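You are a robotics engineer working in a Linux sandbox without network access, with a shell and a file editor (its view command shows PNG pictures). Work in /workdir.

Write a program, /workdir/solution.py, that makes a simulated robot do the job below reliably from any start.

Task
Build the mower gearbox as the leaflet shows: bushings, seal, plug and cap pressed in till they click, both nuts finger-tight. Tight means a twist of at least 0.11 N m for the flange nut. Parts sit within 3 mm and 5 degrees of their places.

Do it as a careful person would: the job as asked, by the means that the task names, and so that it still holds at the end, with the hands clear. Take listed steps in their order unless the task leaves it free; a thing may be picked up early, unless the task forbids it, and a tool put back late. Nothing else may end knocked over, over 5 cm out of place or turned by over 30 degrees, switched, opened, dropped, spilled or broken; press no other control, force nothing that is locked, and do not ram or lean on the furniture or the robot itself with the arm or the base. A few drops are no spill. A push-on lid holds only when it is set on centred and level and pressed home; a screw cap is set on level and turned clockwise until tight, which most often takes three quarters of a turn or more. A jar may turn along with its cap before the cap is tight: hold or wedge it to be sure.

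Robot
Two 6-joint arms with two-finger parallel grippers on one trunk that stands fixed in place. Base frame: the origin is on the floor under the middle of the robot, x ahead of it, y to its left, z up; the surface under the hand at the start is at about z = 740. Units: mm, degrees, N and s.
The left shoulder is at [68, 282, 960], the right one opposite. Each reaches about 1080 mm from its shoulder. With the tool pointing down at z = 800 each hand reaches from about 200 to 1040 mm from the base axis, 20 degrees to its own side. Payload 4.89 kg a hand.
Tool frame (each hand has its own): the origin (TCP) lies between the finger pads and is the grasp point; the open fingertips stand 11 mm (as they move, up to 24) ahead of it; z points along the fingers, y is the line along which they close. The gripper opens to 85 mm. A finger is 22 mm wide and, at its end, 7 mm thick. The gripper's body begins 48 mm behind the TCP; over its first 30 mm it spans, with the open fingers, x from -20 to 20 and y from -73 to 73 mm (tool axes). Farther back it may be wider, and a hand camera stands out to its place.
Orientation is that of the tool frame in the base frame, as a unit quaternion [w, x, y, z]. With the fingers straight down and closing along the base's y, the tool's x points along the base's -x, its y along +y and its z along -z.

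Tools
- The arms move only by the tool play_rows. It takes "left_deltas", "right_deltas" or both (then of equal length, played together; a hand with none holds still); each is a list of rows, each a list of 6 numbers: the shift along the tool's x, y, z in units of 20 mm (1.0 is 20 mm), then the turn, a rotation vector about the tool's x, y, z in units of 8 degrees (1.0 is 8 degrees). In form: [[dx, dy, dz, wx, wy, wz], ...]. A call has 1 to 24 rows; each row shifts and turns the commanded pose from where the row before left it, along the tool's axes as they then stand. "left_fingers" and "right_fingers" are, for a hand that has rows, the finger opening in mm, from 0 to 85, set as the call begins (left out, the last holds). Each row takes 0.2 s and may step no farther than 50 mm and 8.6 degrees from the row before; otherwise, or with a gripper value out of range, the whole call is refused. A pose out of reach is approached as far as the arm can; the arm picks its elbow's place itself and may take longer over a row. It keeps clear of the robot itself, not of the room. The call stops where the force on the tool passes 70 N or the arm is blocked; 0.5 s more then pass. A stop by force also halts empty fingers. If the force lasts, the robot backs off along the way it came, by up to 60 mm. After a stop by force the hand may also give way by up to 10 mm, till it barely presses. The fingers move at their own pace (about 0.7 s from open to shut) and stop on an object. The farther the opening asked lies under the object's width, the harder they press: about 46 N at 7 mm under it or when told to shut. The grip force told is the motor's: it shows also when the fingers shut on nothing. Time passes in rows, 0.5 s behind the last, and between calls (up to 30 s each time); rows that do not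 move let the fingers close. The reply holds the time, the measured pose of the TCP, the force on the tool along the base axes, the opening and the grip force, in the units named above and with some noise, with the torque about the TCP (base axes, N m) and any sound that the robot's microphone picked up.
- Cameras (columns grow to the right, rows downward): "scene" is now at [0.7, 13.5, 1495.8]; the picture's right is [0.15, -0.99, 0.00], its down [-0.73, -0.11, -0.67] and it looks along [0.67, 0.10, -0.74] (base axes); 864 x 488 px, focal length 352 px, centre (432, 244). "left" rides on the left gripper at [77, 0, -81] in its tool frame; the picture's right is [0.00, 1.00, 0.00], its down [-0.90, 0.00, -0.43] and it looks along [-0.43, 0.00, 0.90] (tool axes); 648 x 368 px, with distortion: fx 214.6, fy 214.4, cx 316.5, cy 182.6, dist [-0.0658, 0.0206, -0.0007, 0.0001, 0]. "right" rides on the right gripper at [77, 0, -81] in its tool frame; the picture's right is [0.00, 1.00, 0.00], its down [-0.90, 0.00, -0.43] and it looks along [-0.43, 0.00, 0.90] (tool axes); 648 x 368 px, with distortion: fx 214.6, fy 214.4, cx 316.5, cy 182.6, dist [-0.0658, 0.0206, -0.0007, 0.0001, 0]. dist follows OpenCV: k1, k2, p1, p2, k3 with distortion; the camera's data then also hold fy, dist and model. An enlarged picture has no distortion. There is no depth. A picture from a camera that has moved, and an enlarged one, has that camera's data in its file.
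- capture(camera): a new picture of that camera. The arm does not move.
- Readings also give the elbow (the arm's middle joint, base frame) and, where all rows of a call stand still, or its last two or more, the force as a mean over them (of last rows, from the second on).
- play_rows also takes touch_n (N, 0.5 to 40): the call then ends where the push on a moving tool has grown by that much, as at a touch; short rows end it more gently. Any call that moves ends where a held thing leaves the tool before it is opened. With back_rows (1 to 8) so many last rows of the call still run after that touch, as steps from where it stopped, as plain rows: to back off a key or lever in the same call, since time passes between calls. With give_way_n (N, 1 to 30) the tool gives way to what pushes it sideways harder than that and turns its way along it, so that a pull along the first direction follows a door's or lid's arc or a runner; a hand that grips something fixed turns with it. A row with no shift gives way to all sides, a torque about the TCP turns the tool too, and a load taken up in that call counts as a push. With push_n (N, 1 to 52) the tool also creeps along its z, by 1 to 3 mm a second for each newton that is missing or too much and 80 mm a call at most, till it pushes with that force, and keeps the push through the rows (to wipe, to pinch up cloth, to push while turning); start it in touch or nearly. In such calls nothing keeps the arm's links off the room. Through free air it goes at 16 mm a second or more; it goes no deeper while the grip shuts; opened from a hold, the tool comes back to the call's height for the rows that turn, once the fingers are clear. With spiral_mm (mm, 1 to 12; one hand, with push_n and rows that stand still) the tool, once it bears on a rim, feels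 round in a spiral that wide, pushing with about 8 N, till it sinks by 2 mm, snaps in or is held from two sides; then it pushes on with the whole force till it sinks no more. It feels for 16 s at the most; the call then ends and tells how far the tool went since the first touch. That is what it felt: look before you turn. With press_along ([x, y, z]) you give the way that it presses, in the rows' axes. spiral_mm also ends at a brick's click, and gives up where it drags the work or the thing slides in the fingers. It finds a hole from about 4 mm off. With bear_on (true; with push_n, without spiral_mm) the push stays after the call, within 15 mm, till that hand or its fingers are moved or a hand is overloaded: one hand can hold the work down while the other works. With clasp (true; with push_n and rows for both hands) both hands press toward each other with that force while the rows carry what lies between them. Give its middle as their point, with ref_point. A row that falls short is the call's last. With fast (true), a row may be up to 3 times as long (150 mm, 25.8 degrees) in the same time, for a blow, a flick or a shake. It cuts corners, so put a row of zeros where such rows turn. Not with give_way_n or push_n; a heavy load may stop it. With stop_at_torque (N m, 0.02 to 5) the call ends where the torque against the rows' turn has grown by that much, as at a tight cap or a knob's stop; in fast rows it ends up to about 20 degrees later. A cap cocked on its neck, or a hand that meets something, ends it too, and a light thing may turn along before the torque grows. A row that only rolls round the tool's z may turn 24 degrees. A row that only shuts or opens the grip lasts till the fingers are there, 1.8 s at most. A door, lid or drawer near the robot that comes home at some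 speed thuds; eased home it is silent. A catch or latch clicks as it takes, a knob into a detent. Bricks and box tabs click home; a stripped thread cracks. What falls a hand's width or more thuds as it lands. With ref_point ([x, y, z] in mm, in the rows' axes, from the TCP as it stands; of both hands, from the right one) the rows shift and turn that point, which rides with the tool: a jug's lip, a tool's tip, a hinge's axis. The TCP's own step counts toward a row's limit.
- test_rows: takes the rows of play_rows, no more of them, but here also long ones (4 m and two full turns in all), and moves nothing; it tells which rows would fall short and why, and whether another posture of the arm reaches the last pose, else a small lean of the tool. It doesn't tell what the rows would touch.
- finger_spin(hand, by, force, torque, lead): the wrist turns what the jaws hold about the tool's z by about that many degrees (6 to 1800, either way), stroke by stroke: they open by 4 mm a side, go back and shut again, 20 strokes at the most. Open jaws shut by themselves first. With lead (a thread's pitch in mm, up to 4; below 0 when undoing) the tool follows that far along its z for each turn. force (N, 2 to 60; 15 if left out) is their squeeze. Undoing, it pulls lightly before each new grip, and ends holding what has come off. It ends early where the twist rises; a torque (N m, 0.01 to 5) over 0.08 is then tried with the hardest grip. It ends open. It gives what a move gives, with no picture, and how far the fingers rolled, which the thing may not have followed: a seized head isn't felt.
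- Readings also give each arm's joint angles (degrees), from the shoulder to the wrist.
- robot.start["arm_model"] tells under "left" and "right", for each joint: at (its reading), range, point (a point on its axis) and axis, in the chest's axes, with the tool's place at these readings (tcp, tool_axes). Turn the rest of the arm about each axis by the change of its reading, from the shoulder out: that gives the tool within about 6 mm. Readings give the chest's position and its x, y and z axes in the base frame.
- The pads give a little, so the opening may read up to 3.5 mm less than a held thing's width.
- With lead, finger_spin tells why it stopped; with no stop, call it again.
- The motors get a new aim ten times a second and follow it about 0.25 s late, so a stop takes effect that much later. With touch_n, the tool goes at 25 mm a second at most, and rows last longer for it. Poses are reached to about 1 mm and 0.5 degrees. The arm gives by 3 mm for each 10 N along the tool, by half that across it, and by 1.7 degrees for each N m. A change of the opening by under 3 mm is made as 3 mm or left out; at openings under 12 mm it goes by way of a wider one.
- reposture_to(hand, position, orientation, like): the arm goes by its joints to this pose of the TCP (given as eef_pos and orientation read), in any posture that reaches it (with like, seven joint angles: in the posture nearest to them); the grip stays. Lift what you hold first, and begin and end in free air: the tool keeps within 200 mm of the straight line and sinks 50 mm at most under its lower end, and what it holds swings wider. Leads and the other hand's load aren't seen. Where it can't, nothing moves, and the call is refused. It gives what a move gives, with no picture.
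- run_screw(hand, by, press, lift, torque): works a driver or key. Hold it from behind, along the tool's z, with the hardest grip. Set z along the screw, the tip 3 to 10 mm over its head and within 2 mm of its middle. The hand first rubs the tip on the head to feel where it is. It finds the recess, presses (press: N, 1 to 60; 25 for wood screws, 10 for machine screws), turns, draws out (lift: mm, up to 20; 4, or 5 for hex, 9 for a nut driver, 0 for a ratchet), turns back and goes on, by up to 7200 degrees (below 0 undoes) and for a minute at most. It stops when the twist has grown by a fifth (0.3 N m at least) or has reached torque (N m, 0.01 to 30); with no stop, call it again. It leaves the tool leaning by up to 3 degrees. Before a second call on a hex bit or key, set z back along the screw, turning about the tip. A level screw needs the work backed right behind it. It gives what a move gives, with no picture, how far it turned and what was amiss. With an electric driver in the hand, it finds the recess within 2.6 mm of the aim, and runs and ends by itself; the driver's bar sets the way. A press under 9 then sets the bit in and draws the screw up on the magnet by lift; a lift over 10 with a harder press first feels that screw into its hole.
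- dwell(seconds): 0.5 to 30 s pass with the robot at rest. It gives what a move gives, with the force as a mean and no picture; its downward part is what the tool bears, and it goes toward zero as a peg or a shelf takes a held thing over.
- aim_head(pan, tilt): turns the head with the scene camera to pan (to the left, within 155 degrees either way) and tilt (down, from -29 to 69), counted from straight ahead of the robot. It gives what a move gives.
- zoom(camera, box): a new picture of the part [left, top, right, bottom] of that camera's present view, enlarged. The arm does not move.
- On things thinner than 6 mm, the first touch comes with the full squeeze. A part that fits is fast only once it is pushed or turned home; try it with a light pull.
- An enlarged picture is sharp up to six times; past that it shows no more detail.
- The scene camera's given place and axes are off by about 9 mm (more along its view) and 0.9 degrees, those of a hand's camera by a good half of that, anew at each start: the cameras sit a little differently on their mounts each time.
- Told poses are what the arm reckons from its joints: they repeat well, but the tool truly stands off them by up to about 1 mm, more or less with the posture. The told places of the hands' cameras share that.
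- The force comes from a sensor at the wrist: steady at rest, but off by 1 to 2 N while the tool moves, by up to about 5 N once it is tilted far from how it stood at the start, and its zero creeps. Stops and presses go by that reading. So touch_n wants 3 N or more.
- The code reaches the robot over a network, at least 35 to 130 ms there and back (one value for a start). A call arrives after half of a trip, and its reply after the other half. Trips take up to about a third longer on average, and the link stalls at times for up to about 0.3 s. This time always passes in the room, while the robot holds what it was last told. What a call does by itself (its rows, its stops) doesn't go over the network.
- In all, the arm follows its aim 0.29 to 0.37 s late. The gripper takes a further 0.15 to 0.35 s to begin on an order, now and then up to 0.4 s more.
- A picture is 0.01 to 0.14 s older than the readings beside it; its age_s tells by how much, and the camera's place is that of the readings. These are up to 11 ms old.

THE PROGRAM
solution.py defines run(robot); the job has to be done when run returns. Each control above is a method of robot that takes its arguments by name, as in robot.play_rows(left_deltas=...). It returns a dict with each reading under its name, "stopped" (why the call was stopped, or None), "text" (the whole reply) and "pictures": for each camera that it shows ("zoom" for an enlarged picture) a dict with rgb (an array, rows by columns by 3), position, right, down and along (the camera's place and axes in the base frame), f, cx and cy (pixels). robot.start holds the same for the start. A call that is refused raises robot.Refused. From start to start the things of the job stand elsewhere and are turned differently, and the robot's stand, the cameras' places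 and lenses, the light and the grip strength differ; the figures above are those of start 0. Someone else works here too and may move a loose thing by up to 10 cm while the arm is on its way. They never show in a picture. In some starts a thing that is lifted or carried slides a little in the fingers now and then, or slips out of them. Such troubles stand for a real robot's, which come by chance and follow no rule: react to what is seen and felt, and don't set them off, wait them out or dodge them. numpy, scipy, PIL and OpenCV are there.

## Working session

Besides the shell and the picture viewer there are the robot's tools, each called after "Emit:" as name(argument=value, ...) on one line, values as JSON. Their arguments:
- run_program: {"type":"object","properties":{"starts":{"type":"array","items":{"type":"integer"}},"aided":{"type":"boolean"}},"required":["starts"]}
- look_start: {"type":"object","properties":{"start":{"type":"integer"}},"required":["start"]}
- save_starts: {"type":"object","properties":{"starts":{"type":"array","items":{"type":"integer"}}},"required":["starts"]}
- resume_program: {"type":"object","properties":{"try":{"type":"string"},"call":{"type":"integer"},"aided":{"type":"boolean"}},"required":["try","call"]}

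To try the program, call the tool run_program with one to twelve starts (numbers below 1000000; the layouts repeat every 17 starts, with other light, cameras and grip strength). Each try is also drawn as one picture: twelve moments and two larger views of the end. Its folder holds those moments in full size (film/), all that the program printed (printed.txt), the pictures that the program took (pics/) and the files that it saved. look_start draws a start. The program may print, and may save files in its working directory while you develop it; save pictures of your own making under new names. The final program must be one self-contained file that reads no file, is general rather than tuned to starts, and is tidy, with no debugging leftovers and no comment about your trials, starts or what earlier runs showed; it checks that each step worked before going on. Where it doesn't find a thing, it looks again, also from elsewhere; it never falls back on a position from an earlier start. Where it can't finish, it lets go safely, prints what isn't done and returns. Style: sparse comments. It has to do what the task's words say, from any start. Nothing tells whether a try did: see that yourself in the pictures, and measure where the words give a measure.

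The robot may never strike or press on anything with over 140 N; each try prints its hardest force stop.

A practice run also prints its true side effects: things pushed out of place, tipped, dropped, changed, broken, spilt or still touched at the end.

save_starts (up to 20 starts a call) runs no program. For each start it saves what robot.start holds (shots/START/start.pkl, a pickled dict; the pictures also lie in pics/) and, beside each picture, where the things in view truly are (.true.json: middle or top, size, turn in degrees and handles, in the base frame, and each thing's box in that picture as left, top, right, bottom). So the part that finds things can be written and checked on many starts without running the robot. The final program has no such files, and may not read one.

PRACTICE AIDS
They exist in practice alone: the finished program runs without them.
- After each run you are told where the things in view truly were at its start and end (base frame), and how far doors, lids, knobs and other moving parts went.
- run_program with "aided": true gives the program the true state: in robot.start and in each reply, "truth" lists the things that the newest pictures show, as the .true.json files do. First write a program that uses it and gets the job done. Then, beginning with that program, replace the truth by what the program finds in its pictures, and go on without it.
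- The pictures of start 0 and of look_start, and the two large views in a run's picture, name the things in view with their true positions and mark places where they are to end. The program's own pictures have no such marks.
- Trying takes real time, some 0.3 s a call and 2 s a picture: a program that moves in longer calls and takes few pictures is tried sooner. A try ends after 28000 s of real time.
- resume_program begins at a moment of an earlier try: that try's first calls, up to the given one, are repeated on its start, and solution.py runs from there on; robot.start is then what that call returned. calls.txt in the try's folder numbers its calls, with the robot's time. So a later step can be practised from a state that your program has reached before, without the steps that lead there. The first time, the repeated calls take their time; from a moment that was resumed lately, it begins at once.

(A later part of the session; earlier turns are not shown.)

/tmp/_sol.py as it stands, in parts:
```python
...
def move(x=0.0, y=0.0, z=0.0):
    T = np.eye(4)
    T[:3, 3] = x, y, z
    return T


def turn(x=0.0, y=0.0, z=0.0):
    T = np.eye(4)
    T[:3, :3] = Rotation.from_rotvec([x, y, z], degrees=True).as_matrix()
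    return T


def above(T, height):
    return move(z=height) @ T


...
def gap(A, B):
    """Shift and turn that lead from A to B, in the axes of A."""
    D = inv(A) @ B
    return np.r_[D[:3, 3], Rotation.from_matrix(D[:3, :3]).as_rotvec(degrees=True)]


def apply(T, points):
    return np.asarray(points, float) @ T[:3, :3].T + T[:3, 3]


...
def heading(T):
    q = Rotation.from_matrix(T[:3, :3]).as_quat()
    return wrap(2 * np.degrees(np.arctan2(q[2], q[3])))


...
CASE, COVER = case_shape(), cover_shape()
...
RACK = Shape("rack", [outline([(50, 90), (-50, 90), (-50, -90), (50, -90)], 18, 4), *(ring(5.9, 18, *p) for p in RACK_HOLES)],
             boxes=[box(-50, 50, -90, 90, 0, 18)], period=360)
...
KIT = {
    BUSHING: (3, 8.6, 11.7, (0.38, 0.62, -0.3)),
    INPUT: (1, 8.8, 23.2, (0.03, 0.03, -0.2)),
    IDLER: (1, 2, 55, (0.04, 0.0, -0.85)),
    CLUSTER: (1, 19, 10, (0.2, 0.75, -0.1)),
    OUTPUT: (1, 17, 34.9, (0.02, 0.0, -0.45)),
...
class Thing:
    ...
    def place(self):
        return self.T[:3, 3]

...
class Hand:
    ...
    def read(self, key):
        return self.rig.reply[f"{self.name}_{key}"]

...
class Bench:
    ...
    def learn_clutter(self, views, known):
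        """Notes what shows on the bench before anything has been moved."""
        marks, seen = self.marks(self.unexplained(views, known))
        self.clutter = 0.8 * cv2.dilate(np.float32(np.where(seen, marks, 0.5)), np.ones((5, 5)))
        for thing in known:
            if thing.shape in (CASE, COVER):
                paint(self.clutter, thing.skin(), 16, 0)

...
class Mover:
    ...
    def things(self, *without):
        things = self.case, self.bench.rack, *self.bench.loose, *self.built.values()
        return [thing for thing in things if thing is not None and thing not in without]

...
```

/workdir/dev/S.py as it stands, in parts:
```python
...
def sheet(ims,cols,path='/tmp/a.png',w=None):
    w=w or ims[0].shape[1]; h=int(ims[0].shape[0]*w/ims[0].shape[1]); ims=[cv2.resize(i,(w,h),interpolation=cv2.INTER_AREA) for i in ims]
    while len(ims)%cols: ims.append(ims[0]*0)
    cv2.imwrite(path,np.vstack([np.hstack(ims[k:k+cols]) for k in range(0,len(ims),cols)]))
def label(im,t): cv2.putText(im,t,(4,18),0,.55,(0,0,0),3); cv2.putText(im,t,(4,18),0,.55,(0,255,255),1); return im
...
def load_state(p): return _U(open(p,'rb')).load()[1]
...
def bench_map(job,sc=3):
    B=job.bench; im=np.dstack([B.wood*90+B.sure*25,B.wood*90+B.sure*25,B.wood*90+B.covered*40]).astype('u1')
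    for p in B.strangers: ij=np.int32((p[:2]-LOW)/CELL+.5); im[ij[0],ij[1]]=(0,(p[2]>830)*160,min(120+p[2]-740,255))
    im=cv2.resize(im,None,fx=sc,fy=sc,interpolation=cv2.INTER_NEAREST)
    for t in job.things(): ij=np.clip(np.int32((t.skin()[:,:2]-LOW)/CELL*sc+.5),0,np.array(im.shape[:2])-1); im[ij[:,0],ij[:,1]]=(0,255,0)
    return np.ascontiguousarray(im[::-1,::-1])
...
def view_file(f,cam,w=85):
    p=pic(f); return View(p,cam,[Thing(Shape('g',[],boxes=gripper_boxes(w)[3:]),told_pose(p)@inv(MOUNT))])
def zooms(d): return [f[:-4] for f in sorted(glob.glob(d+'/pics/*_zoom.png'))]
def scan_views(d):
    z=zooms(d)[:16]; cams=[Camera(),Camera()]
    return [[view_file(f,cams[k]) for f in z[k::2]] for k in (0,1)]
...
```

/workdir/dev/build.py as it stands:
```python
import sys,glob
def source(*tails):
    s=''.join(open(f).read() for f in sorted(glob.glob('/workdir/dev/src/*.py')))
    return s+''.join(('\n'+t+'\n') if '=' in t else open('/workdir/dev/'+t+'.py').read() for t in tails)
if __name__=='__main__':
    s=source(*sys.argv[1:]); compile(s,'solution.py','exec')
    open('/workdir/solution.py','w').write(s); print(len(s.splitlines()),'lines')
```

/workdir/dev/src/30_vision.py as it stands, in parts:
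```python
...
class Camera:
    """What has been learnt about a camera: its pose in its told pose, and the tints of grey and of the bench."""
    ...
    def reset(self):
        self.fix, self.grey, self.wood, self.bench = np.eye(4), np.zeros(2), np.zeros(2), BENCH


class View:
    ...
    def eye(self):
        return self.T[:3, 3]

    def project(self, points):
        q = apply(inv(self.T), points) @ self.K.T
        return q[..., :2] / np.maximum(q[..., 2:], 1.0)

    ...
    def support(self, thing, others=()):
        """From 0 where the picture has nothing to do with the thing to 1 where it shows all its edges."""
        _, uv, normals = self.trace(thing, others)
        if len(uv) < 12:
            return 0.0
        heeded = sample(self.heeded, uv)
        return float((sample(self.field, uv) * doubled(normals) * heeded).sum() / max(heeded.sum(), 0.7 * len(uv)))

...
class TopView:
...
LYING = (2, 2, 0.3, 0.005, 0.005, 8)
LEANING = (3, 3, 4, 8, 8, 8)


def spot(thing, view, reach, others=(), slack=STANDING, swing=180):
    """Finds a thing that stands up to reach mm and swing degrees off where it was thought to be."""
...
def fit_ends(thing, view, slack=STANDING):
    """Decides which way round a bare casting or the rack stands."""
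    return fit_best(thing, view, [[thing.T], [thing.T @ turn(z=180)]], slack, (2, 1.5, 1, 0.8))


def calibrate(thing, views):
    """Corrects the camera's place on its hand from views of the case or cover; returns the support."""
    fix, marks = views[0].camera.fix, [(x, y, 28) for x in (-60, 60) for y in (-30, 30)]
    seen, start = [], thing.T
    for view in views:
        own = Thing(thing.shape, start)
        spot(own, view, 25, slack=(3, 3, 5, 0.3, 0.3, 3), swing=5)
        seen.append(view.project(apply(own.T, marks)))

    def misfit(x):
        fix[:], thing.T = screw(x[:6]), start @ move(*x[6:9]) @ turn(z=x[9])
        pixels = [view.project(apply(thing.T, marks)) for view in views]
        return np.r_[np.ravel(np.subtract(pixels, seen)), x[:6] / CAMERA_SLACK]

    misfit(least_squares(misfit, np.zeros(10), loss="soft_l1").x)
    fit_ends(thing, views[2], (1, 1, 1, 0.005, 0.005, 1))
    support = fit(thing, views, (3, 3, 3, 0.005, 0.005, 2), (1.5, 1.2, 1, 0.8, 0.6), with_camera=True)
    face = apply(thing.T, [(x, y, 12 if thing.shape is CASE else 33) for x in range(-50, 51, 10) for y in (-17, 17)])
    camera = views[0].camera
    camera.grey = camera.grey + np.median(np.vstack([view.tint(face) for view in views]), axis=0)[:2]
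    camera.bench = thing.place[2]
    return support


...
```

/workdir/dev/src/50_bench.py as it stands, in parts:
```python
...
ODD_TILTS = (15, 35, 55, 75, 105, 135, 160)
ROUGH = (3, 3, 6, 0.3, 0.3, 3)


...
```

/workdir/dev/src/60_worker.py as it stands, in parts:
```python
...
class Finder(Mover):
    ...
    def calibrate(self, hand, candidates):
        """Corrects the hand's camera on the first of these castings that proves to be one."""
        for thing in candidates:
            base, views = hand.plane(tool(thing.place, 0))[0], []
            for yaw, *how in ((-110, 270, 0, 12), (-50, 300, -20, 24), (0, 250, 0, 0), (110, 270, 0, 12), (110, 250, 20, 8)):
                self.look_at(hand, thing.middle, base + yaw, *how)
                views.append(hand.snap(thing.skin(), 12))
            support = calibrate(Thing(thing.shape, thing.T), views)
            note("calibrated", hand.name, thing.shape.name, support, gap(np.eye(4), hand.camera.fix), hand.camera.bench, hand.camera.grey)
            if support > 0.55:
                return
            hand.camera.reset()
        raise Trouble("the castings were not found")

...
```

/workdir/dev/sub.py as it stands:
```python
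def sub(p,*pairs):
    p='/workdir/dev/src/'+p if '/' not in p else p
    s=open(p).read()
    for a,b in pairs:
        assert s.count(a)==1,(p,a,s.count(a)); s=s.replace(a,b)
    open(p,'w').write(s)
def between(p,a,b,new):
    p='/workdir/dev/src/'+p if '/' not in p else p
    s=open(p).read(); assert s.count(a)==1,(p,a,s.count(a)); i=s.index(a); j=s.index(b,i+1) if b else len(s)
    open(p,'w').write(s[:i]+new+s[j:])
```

View /tmp/a.png

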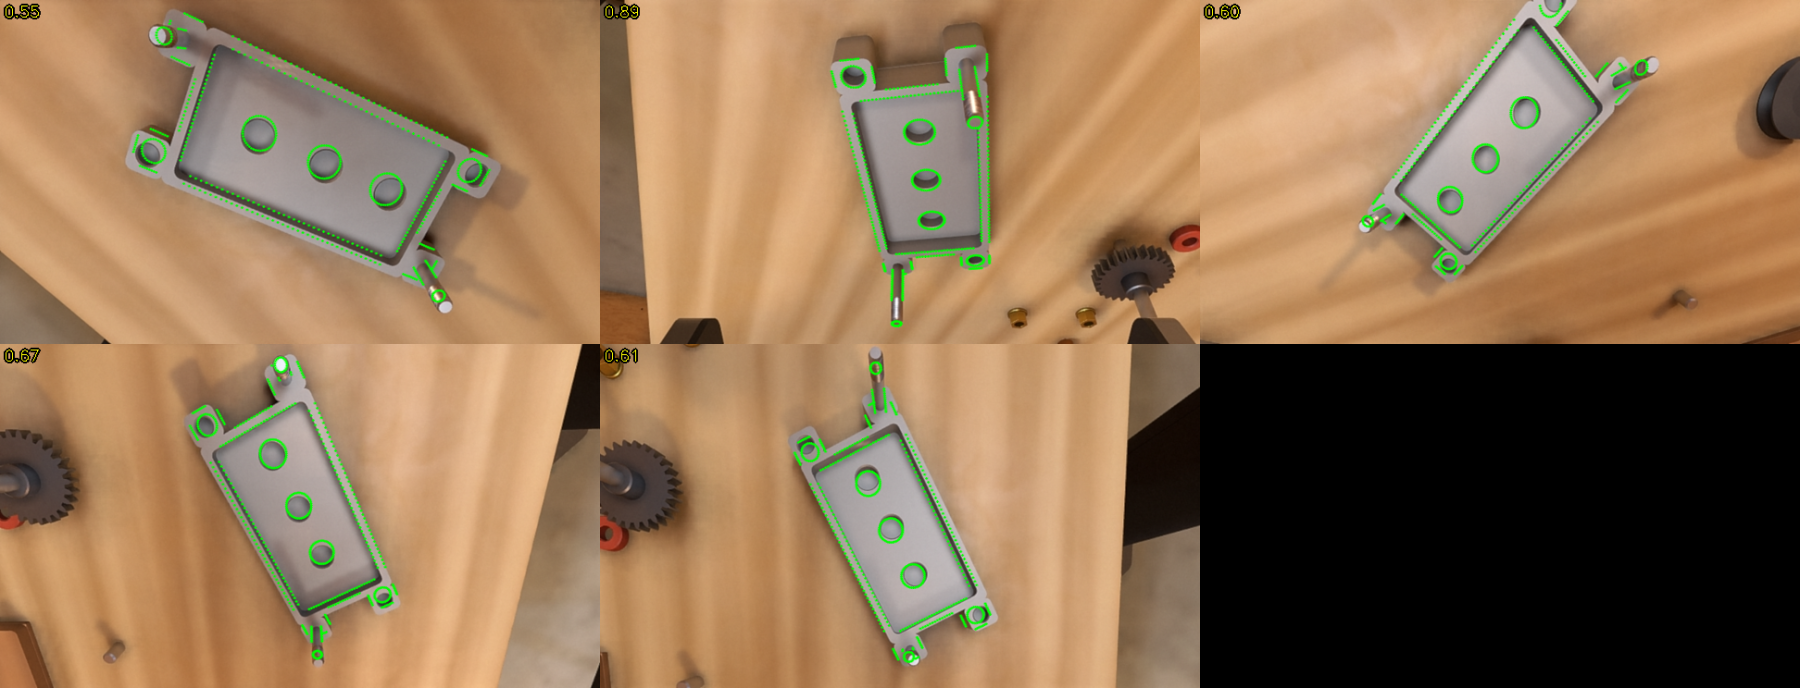

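```bash
cd /workdir; cat > /tmp/e.py <<'E'
exec(open('/workdir/dev/sub.py').read())
sub('30_vision.py',("""        own = Thing(thing.shape, start)
        spot(own, view, 25, slack=(3, 3, 5, 0.3, 0.3, 3), swing=5)
        seen.append""","""        tries = [Thing(thing.shape, above(start, z)) for z in range(-24, 25, 8)]
        own = max(tries, key=lambda own: spot(own, view, 25, slack=(3, 3, 5, 0.3, 0.3, 3), swing=5))
        seen.append"""))
E
python3 /tmp/e.py; cat > /tmp/c2.py <<'E'
exec(open('/workdir/dev/S.py').read())
import sys
for d in sys.argv[1:]:
    z=zooms(d)
    try: job=load_state(d+'/state_-1.pkl')
    except Exception as e: continue
    L=[l.split() for l in open(d+'/log.txt') if 'calibrated' in l][:2]
    for k,l in enumerate(L):
        cam=Camera(); views=[view_file(f,cam) for f in z[16+5*k:21+5*k]]
        src=job.case if l[2]=='case' else [t for t in job.bench.loose if t.shape.name=='cover'][0]
        th=Thing(CASE if l[2]=='case' else COVER,move(*src.place[:2],740)@turn(z=heading(src.T)+180*(k%2))); t=time.process_time()
        s=calibrate(th,views); print(d[5:],l[1],l[2],l[3],'%.2f'%s,gap(np.eye(4),cam.fix),'%.1f'%cam.bench,'%.2f'%min(v.support(th) for v in views),'%.0fs'%(time.process_time()-t),flush=True)
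E
python3 /tmp/c2.py runs/020_start* runs/019_start30 runs/019_start43 > /tmp/o1 & python3 /tmp/c2.py $(ls -d runs/019_start* | grep -v -e start30 -e start43 | head -6) > /tmp/o2; wait; cat /tmp/o1 /tmp/o2
```

```text
020_start28 left case 0.94 0.94 [  5.17  -2.21 -14.2   -0.05   0.41   0.53] 739.1 0.89 2s
020_start28 right cover 0.87 0.67 [ 6.32 -0.57 -0.19 -0.08  0.02  0.36] 739.6 0.49 2s
020_start34 left case 0.94 0.94 [-9.67  1.31  8.18  0.35 -0.25 -0.31] 738.3 0.86 3s
020_start34 right case 0.93 0.93 [-0.52 -0.61  4.08  0.08  0.72 -0.22] 739.3 0.84 3s
020_start40 left case 0.66 0.95 [-3.83 -1.67 13.07 -0.43  0.71 -0.2 ] 739.4 0.88 3s
020_start40 right cover 0.86 0.64 [ 1.8   4.65 -1.27 -0.25  0.24 -0.09] 738.8 0.51 2s
019_start30 left case 0.93 0.93 [ 2.73 -5.21  7.03  0.32  0.42 -0.06] 739.6 0.88 3s
019_start30 right case 0.56 0.92 [-4.25 -3.41 14.69  0.01  0.25 -0.48] 738.0 0.84 3s
019_start43 left case 0.56 0.92 [-1.59 -2.79 13.38 -0.51 -0.39 -0.18] 739.7 0.85 3s
019_start43 right cover 0.85 0.65 [ 0.15  3.36 12.71 -0.    0.41 -0.24] 739.7 0.52 3s
019_start28 left case 0.94 0.94 [  5.14  -2.14 -14.42  -0.05   0.41   0.53] 739.3 0.89 3s
019_start28 right cover 0.86 0.67 [ 6.23 -0.8   0.25 -0.09  0.05  0.36] 739.2 0.49 2s
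019_start32 left case 0.93 0.93 [-8.35  1.18 -6.3   0.52  0.05 -0.26] 740.0 0.88 3s
019_start32 right case 0.93 0.93 [-0.56 -2.73  8.87  0.01 -0.   -0.  ] 738.6 0.87 3s
019_start34 left case 0.94 0.94 [-9.25  1.37  8.1   0.37 -0.35 -0.17] 738.3 0.86 3s
019_start34 right case 0.93 0.93 [ 0.13 -1.01  4.08  0.03  0.59 -0.18] 739.1 0.84 3s
019_start35 left case 0.93 0.93 [ 4.93  3.61 -6.88 -0.18 -0.38  0.11] 740.1 0.86 3s
019_start35 right cover 0.83 0.61 [ 0.43  1.5  -3.65 -0.03 -0.02 -0.17] 739.0 0.44 3s
019_start36 left case 0.92 0.92 [ 6.4  -0.44 -3.64  0.26 -0.54 -0.13] 741.2 0.85 3s
019_start36 right cover 0.86 0.63 [-3.31 -0.73 -2.9  -0.03 -0.42 -0.32] 739.3 0.52 2s
019_start40 left case 0.95 0.95 [-3.74 -1.28 13.   -0.41  0.73 -0.3 ] 739.6 0.89 3s
019_start40 right cover 0.86 0.63 [ 0.98  5.26 -0.87 -0.11  0.49 -0.21] 738.5 0.51 3s
```

```bash
cd /workdir; cat > /tmp/e.py <<'E'
exec(open('/workdir/dev/sub.py').read())
between('30_vision.py','def calibrate(thing, views):','    def misfit(x):','''def range_find(shape, T, view):
    """Finds a casting in the view of an uncorrected camera, as (support, pose)."""
    tries = [Thing(shape, above(T, z)) for z in range(-24, 25, 8)]
    return max(((spot(t, view, 25, slack=ROUGH, swing=5), t.T) for t in tries), key=lambda hit: hit[0])


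def calibrate(thing, views):
    """Corrects the camera's place on its hand from views of the case or cover; returns the support."""
    fix, marks = views[0].camera.fix, [(x, y, 28) for x in (-60, 60) for y in (-30, 30)]
    ways = [(T, [range_find(thing.shape, T, view) for view in views]) for T in (thing.T, thing.T @ turn(z=180))]
    start, hits = max(ways, key=lambda way: sum(support for support, _ in way[1]))
    seen = [view.project(apply(T, marks)) for view, (_, T) in zip(views, hits)]

''')
sub('30_vision.py',("    fit_ends(thing, views[2], (1, 1, 1, 0.005, 0.005, 1))\n",""),("LEANING = (3, 3, 4, 8, 8, 8)\n","LEANING = (3, 3, 4, 8, 8, 8)\nROUGH = (3, 3, 6, 0.3, 0.3, 3)\n"))
sub('50_bench.py',("ROUGH = (3, 3, 6, 0.3, 0.3, 3)\n",""))
sub('60_worker.py',("if support > 0.55:\n                return\n            hand.camera.reset()","if support > 0.72:\n                return\n            hand.camera.reset()"))
E
cat dev/sub.py; python3 /tmp/e.py; sed -n '/^def range_find/,/^def off_colour/p' dev/src/30_vision.py
python3 /tmp/c2.py runs/020_start* runs/019_start30 runs/019_start43 > /tmp/o1 & python3 /tmp/c2.py $(ls -d runs/019_start* | grep -v -e start30 -e start43 | head -10) > /tmp/o2; wait; cat /tmp/o1 /tmp/o2
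```

```text
def sub(p,*pairs):
    p='/workdir/dev/src/'+p if '/' not in p else p
    s=open(p).read()
    for a,b in pairs:
        assert s.count(a)==1,(p,a,s.count(a)); s=s.replace(a,b)
    open(p,'w').write(s)
def between(p,a,b,new):
    p='/workdir/dev/src/'+p if '/' not in p else p
    s=open(p).read(); assert s.count(a)==1,(p,a,s.count(a)); i=s.index(a); j=s.index(b,i+1) if b else len(s)
    open(p,'w').write(s[:i]+new+s[j:])
def range_find(shape, T, view):
    """Finds a casting in the view of an uncorrected camera, as (support, pose)."""
    tries = [Thing(shape, above(T, z)) for z in range(-24, 25, 8)]
    return max(((spot(t, view, 25, slack=ROUGH, swing=5), t.T) for t in tries), key=lambda hit: hit[0])


def calibrate(thing, views):
    """Corrects the camera's place on its hand from views of the case or cover; returns the support."""
    fix, marks = views[0].camera.fix, [(x, y, 28) for x in (-60, 60) for y in (-30, 30)]
    ways = [(T, [range_find(thing.shape, T, view) for view in views]) for T in (thing.T, thing.T @ turn(z=180))]
    start, hits = max(ways, key=lambda way: sum(support for support, _ in way[1]))
    seen = [view.project(apply(T, marks)) for view, (_, T) in zip(views, hits)]

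    def misfit(x):
        fix[:], thing.T = screw(x[:6]), start @ move(*x[6:9]) @ turn(z=x[9])
        pixels = [view.project(apply(thing.T, marks)) for view in views]
        return np.r_[np.ravel(np.subtract(pixels, seen)), x[:6] / CAMERA_SLACK]

    misfit(least_squares(misfit, np.zeros(10), loss="soft_l1").x)
    support = fit(thing, views, (3, 3, 3, 0.005, 0.005, 2), (1.5, 1.2, 1, 0.8, 0.6), with_camera=True)
    face = apply(thing.T, [(x, y, 12 if thing.shape is CASE else 33) for x in range(-50, 51, 10) for y in (-17, 17)])
    camera = views[0].camera
    camera.grey = camera.grey + np.median(np.vstack([view.tint(face) for view in views]), axis=0)[:2]
    camera.bench = thing.place[2]
    return support


def off_colour(thing, views):
020_start28 left case 0.94 0.94 [  5.16  -2.22 -14.19  -0.05   0.41   0.53] 739.1 0.89 4s
020_start28 right cover 0.87 0.86 [ 6.13 -0.83  0.01 -0.12  0.06  0.38] 739.5 0.66 3s
020_start34 left case 0.94 0.94 [-9.66  1.31  8.19  0.35 -0.26 -0.31] 738.3 0.86 4s
020_start34 right case 0.93 0.93 [-0.53 -0.61  4.09  0.08  0.73 -0.22] 739.3 0.84 4s
020_start40 left case 0.66 0.95 [-3.83 -1.68 13.07 -0.44  0.71 -0.2 ] 739.4 0.88 5s
020_start40 right cover 0.86 0.86 [ 1.84  4.42 -1.06 -0.29  0.23 -0.06] 738.7 0.70 5s
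019_start30 left case 0.93 0.93 [ 2.73 -5.21  7.04  0.32  0.42 -0.06] 739.6 0.88 6s
019_start30 right case 0.56 0.92 [-4.25 -3.41 14.7   0.01  0.25 -0.49] 738.0 0.84 5s
019_start43 left case 0.56 0.92 [-1.57 -2.79 13.39 -0.51 -0.39 -0.18] 739.7 0.85 5s
019_start43 right cover 0.85 0.85 [ 0.5   3.31 12.81 -0.01  0.34 -0.28] 739.6 0.74 5s
019_start28 left case 0.94 0.94 [  5.15  -2.13 -14.42  -0.05   0.41   0.53] 739.3 0.89 4s
019_start28 right cover 0.86 0.86 [ 6.02 -0.97  0.38 -0.12  0.09  0.4 ] 739.1 0.66 4s
019_start32 left case 0.93 0.93 [-8.35  1.18 -6.31  0.52  0.05 -0.26] 740.0 0.88 4s
019_start32 right case 0.93 0.93 [-0.57 -2.73  8.85  0.01 -0.   -0.  ] 738.6 0.87 5s
019_start34 left case 0.94 0.94 [-9.25  1.37  8.09  0.37 -0.35 -0.17] 738.4 0.86 6s
019_start34 right case 0.93 0.93 [ 0.11 -1.02  4.08  0.02  0.6  -0.18] 739.1 0.84 6s
019_start35 left case 0.93 0.93 [ 4.93  3.6  -6.88 -0.18 -0.38  0.11] 740.1 0.86 6s
019_start35 right cover 0.83 0.83 [ 0.45  1.32 -3.41 -0.06 -0.02 -0.18] 738.9 0.62 5s
019_start36 left case 0.92 0.92 [ 6.4  -0.45 -3.64  0.26 -0.55 -0.13] 741.2 0.85 5s
019_start36 right cover 0.86 0.87 [-3.05 -0.47 -3.12  0.   -0.47 -0.36] 739.5 0.70 5s
019_start40 left case 0.95 0.95 [-3.73 -1.27 13.   -0.41  0.73 -0.31] 739.6 0.89 6s
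019_start40 right cover 0.86 0.85 [ 1.43  4.92 -0.89 -0.19  0.38 -0.23] 738.6 0.70 5s
019_start42 left case 0.91 0.92 [-3.69 -0.46 -3.   -0.25  0.26  0.28] 739.5 0.85 6s
019_start42 right cover 0.83 0.83 [-2.72 -1.31  0.01 -0.19 -0.27  0.09] 740.5 0.71 5s
019_start44 left cover 0.84 0.84 [ 1.09 -2.68 11.79  0.09  0.26  0.76] 740.0 0.73 5s
019_start44 right cover 0.87 0.87 [-2.04 -5.88 -3.19  0.2  -0.77 -0.38] 740.0 0.72 5s
019_start46 left case 0.93 0.93 [ 4.23 -0.9   1.52  0.32 -0.61  0.14] 740.6 0.87 5s
019_start46 right case 0.93 0.93 [  0.69  -0.21 -13.33  -0.61  -0.19   0.13] 738.8 0.85 5s
019_start48 left case 0.94 0.94 [-1.72  5.14  4.05 -0.29 -0.14 -0.36] 741.2 0.87 5s
019_start48 right cover 0.87 0.85 [ 5.42  1.62  6.98 -0.72  0.35 -0.36] 739.1 0.74 5s
```

```bash
cd /workdir; grep -n "RESULT\|=== state\|DROP" runs/020_start28/log.txt; n=$(grep -n "pinch dowel" runs/020_start28/log.txt | head -1 | cut -d: -f1); sed -n "$((n-8)),$((n+22))p" runs/020_start28/log.txt | cut -c1-420; cat runs/020_start28/printed.txt
```

```text
39:=== state -1 at call 57
40:=== state 0 at call 57
57:DROP bushing at [764.76 236.61 865.42]
117:RESULT bushin ok 90
118:=== state 1 at call 96
135:DROP pulley at [773.24 242.81 866.62]
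161:RESULT pulley ok 38
162:=== state 2 at call 114
180:DROP cluster gear at [682.2  -67.99 884.69]
242:RESULT cluste ok 75
243:=== state 3 at call 138
261:DROP vent plug at [ 511.64 -123.41  868.02]
322:RESULT vent p ok 95
323:=== state 4 at call 173
340:DROP oil seal at [ 551.1  -150.6   862.04]
374:RESULT oil se ok 48
375:=== state 5 at call 191
393:DROP dowel pin at [707.74 439.95 868.7 ]
466:RESULT dowel  FAIL a move ended early: stopped in row 11 (left hand): the force on the tool passed its limit at 70 N (the readings are from after the stop); the commanded pose is now the measured one 99
467:=== state 6 at call 226
484:DROP bushing at [506.14 441.11 863.46]
562:RESULT bushin ok 120
EXAM dowel pin False lean=90 [647.31 158.64 745.21] true=[]
#215 t=527.7 r=1748  left=11 [722.8, 442.4, 926.1] F[-0.2, -1.2, -0.5] w0.0 
#217 t=531.8 r=1759  left=15 [735.6, 421.8, 924.9] F[-0.5, -0.4, -0.2] w0.0 
      examine dowel pin 0.50 0.99 0.49 90.00 [737.74 437.67 745.59] 740.59
      view 58 examine
      view 59 examine
EXAM dowel pin True lean=90 [737.74 437.67 745.39] true=[]
      stock [('bushing', [624.0, 233.0, 739.0]), ('bushing', [578.0, 431.0, 739.0]), ('dowel pin', [534.0, 249.0, 739.0]), ('bushing', [642.0, 148.0, 741.0]), ('dowel pin', [742.0, 448.0, 745.0])] of 2
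      pinch dowel pin left 0.34 48.00 Grip(tip=np.float64(4.858983275652577), width=np.float32(9.980268), every=0, phase=0, x=np.float64(0.26942723321974427), y=np.float64(3.31488081428688e-09), squeeze=10) 25.98 0.59
#219 t=536.9 r=1777  left=14 left_fingers=26.0 [749.2, 453.0, 819.3] F[-0.6, -0.9, -1.0] w26.0 stops so far: 1, the hardest at 70 N | stopped in row 14 (left hand): the force on the tool passed its limit at 70 N (the readings are from after the stop); the commanded pose is now the measured one
      TROUBLE a move ended early: stopped in row 14 (left hand): the force on the tool passed its limit at 70 N (the readings are from after the stop); the commanded pose is now the measured one
#220 t=539.1 r=1784  left=2 left_fingers=32.0 [749.1, 452.7, 820.5] F[-0.6, -0.2, 0.3] w31.9 stops so far: 1, the hardest at 70 N
      pinch dowel pin left 0.57 48.00 Grip(tip=np.float64(4.858983275652577), width=np.float32(9.980268), every=0, phase=0, x=np.float64(0.26942723321974427), y=np.float64(3.31488081428688e-09), squeeze=10) 25.98 0.59
#221 t=542.1 r=1792  left=12 left_fingers=26.0 [742.1, 450.9, 851.8] F[-0.1, 0.5, -1.1] w26.0 stops so far: 2, the hardest at 70 N | stopped in row 10 (left hand): the force on the tool passed its limit at 70 N (the readings are from after the stop); the commanded pose is now the measured one
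      TROUBLE a move ended early: stopped in row 10 (left hand): the force on the tool passed its limit at 70 N (the readings are from after the stop); the commanded pose is now the measured one
#222 t=543.3 r=1796  left=2 left_fingers=32.0 [741.9, 451.5, 851.1] F[-0.7, 0.2, -1.6] w31.9 stops so far: 3, the hardest at 70 N | stopped in row 1 (left hand): the force on the tool passed its limit at 70 N (the readings are from after the stop); the commanded pose is now the measured one
#223 t=544.5 r=1799  left=2 [741.9, 451.7, 850.6] F[-0.4, 1.1, -1.8] w31.9 stops so far: 3, the hardest at 70 N
      pinch dowel pin left 0.46 48.00 Grip(tip=np.float64(4.85898327565269), width=np.float32(9.980268), every=0, phase=0, x=np.float64(0.26942723321974427), y=np.float64(3.3147671274491586e-09), squeeze=10) 25.98 0.59
#224 t=546.4 r=1806  left=4 left_fingers=26.0 [746.0, 450.7, 819.9] F[-0.5, 0.4, -3.7] w26.0 stops so far: 4, the hardest at 70 N | stopped in row 4 (left hand): the force on the tool passed its limit at 70 N (the readings are from after the stop); the commanded pose is now the measured one
      TROUBLE a move ended early: stopped in row 4 (left hand): the force on the tool passed its limit at 70 N (the readings are from after the stop); the commanded pose is now the measured one
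#225 t=548.0 r=1810  left=2 left_fingers=32.0 [747.3, 453.3, 825.4] F[-2.5, -2.2, 3.1] w31.9 stops so far: 4, the hardest at 70 N
      pinch dowel pin left 0.51 48.00 Grip(tip=np.float64(4.858983275652577), width=np.float32(9.980268), every=0, phase=0, x=np.float64(0.26942723321974427), y=np.float64(3.31488081428688e-09), squeeze=10) 25.98 0.59
#226 t=551.4 r=1821  left=11 left_fingers=26.0 [748.7, 450.9, 822.6] F[-0.4, 0.3, -1.1] w26.0 stops so far: 5, the hardest at 70 N | stopped in row 11 (left hand): the force on the tool passed its limit at 70 N (the readings are from after the stop); the commanded pose is now the measured one
      TROUBLE a move ended early: stopped in row 11 (left hand): the force on the tool passed its limit at 70 N (the readings are from after the stop); the commanded pose is now the measured one
RESULT dowel  FAIL a move ended early: stopped in row 11 (left hand): the force on the tool passed its limit at 70 N (the readings are from after the stop); the commanded pose is now the measured one 99
=== state 6 at call 226
      plan bushing left 15.93 15.00 0 40 [578.   431.36 738.73]
#227 t=554.9 r=1829  left=13 left_fingers=40.0 [660.5, 449.6, 894.2] F[-0.2, -0.3, -0.1] w40.0 stops so far: 5, the hardest at 70 N
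      inspect bushing 0.98 [0.62 1.23 1.48] 0.00
      view 60 inspect
#229 t=557.8 r=1836  left=9 left_fingers=40.0 [579.0, 432.5, 783.4] F[0.0, -0.6, -0.3] w40.0 stops so far: 5, the hardest at 70 N
bushin ok 90 | pulley ok 38 | cluste ok 75 | vent p ok 95 | oil se ok 48 | dowel  FAIL a move ended early: stopped in row 11 (left hand): the force on the tool passed its limit at 70 N (the readings are from after the stop); the commanded pose is now the measured one 99 | bushin ok 120
```

View /workdir/runs/020_start28/film.png

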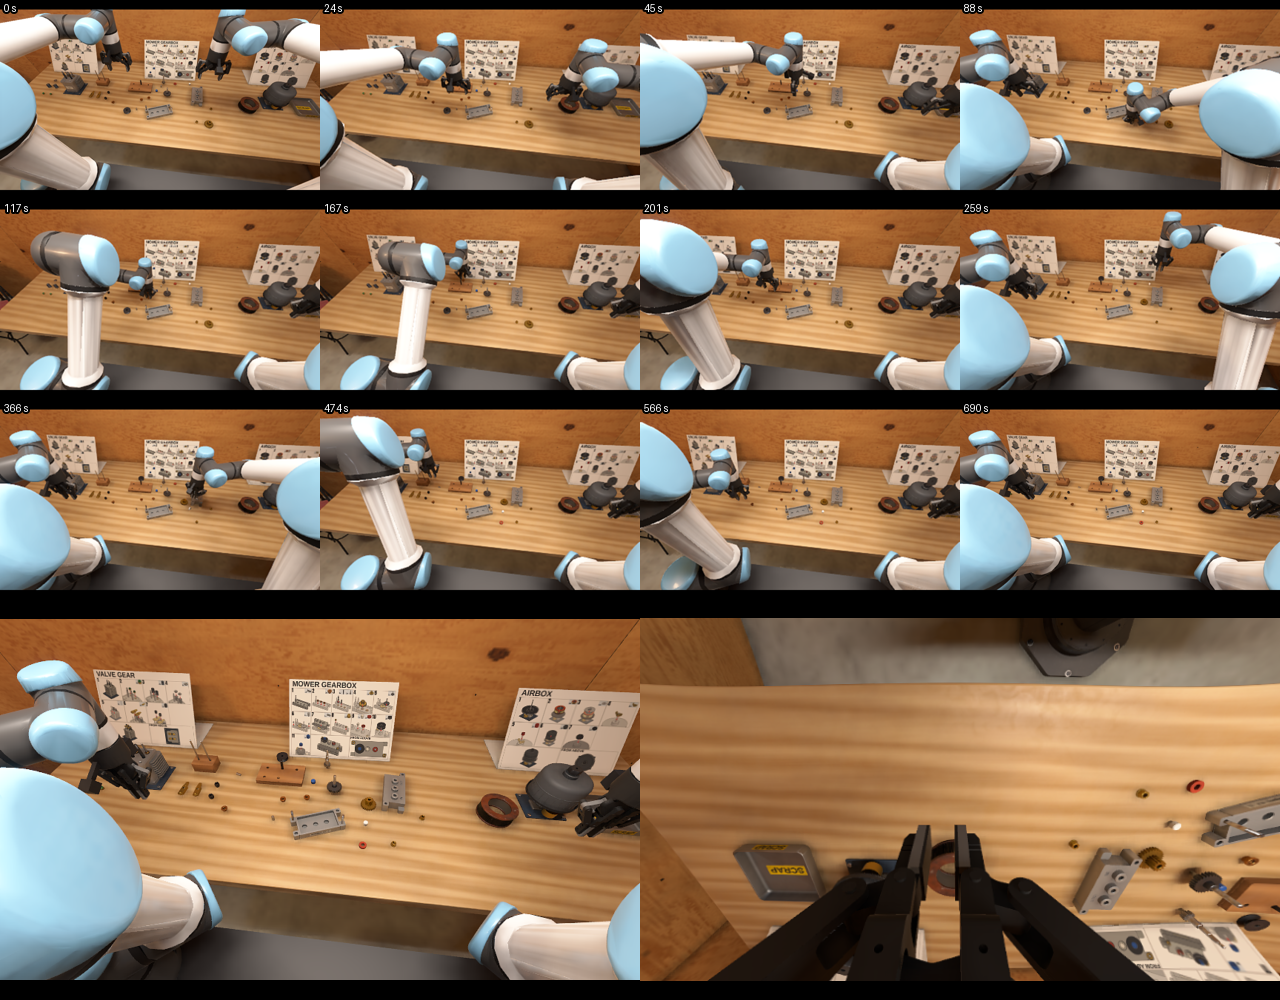

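```bash
cd /workdir; cat > /tmp/c3.py <<'E'
exec(open('/workdir/dev/S.py').read())
job=load_state('runs/020_start28/state_6.pkl')
m=bench_map(job,3)
a=cv2.imread('runs/020_start28/v/058_examine.jpg'); b=cv2.imread('runs/020_start28/v/059_examine.jpg')
s=cv2.imread('runs/020_start28/pics/000_scene.png')[40:250,60:420]
g=scan_views('runs/020_start28')[0]
sheet([m,cv2.resize(s,None,fx=3,fy=3,interpolation=cv2.INTER_CUBIC),g[1].rgb[...,::-1],g[2].rgb[...,::-1]],2,w=900)
S=job.bench.strangers; n=norm(S[:,:2]-(780,560),axis=1)<110; print(S[n].max(0))
E
python3 /tmp/c3.py; grep -n "^ *2\(19\|2[0-6]\)" runs/020_start28/calls.txt | cut -c1-200 | head
```

```text
[810. 620. 780.]
219:219 536.9 s play_rows
220:220 539.1 s play_rows
221:221 542.1 s play_rows
222:222 543.3 s play_rows
223:223 544.5 s play_rows
224:224 546.4 s play_rows
225:225 548.0 s play_rows
226:226 551.4 s play_rows
```

View /tmp/a.png

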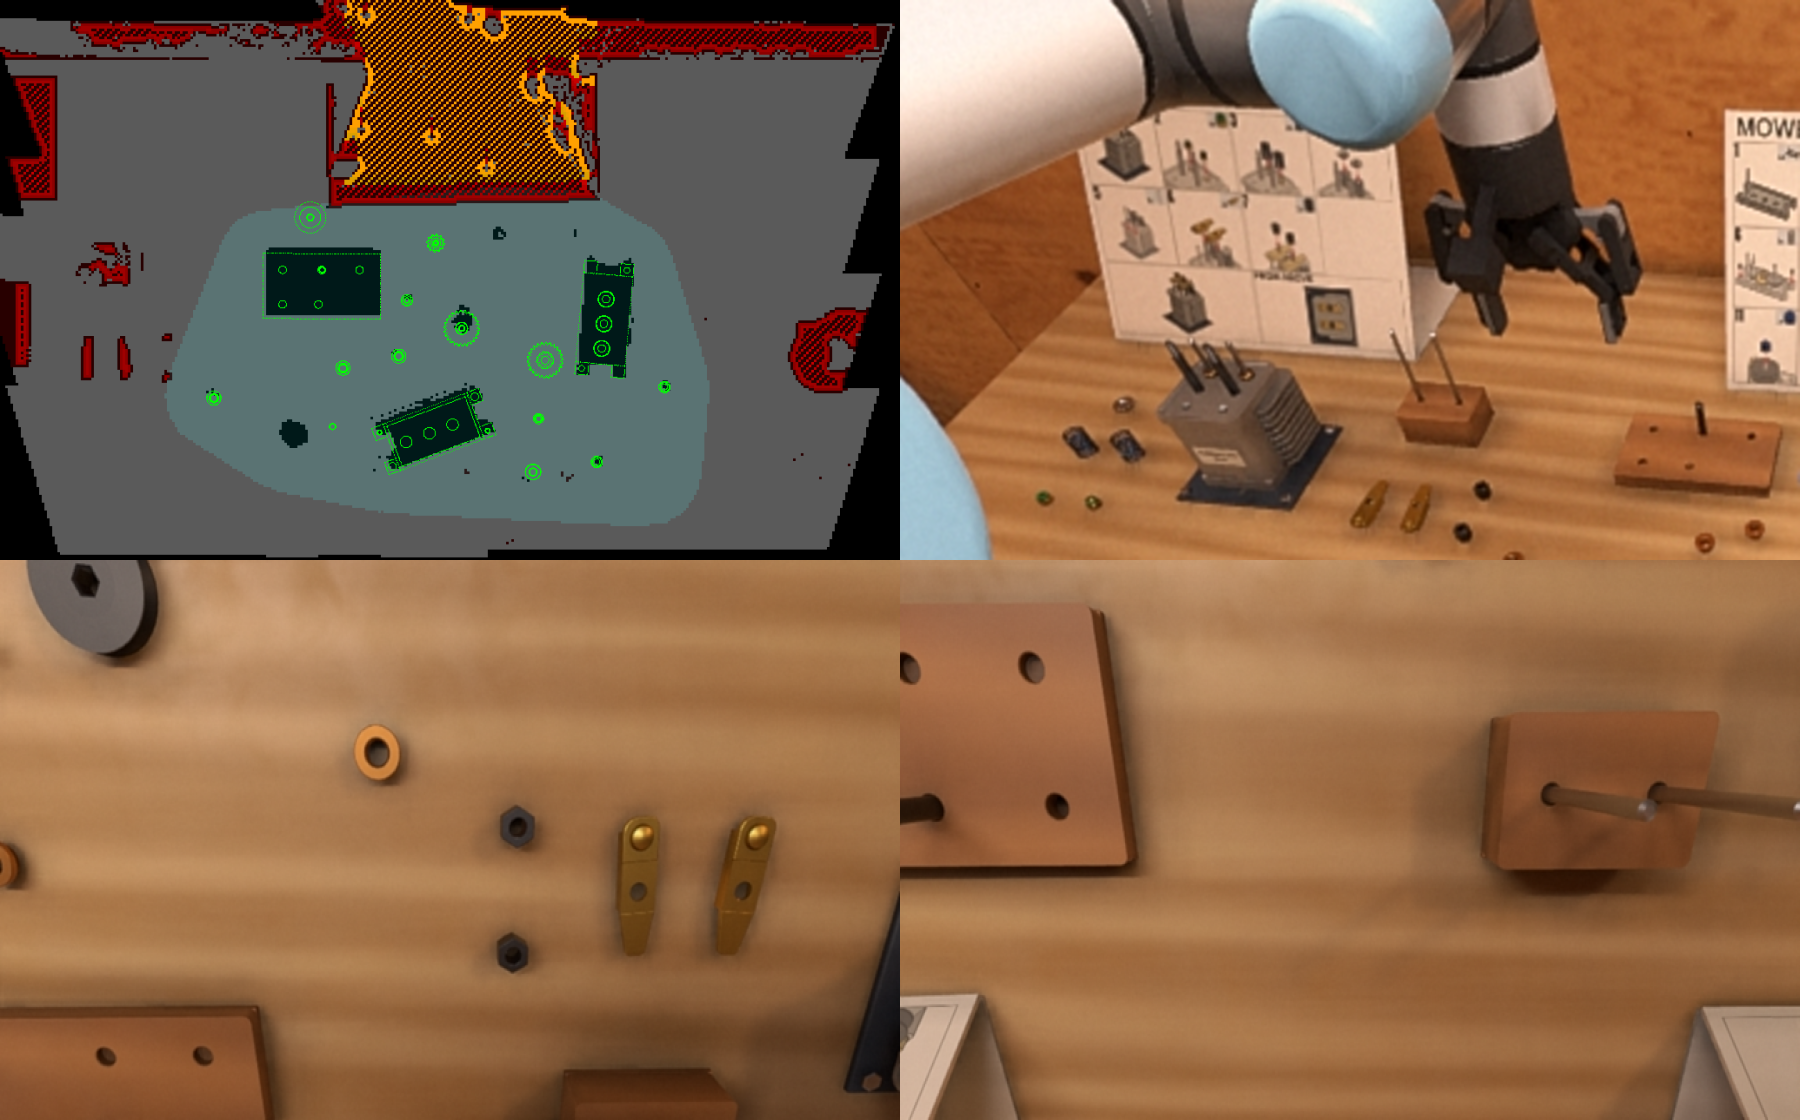

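```bash
cd /workdir; cat > /tmp/c3.py <<'E'
exec(open('/workdir/dev/S.py').read())
ims=[]
for d in ('runs/020_start28','runs/020_start34','runs/019_start36','runs/019_start44','runs/019_start46','runs/019_start48'):
    job=load_state(d+'/state_-1.pkl'); B=job.bench
    G=scan_views(d)
    for g,h in zip(G,job.hands):
        for v in g: v.camera=h.camera
    M={s.name:s for s in (CASE,COVER,RACK,*KIT)}
    for t in job.things(): t.shape=M[t.shape.name]
    B.learn_clutter(sum(G,[]),job.things())
    m=bench_map(job,3); c=cv2.resize(B.clutter,None,fx=3,fy=3,interpolation=cv2.INTER_NEAREST)[::-1,::-1]
    m[...,0]=np.where(c>0.15,255,np.where(c>0.08,150,m[...,0]))
    ims.append(label(m,d))
sheet(ims,2,w=900)
E
python3 /tmp/c3.py
```

```text
(no output)
```

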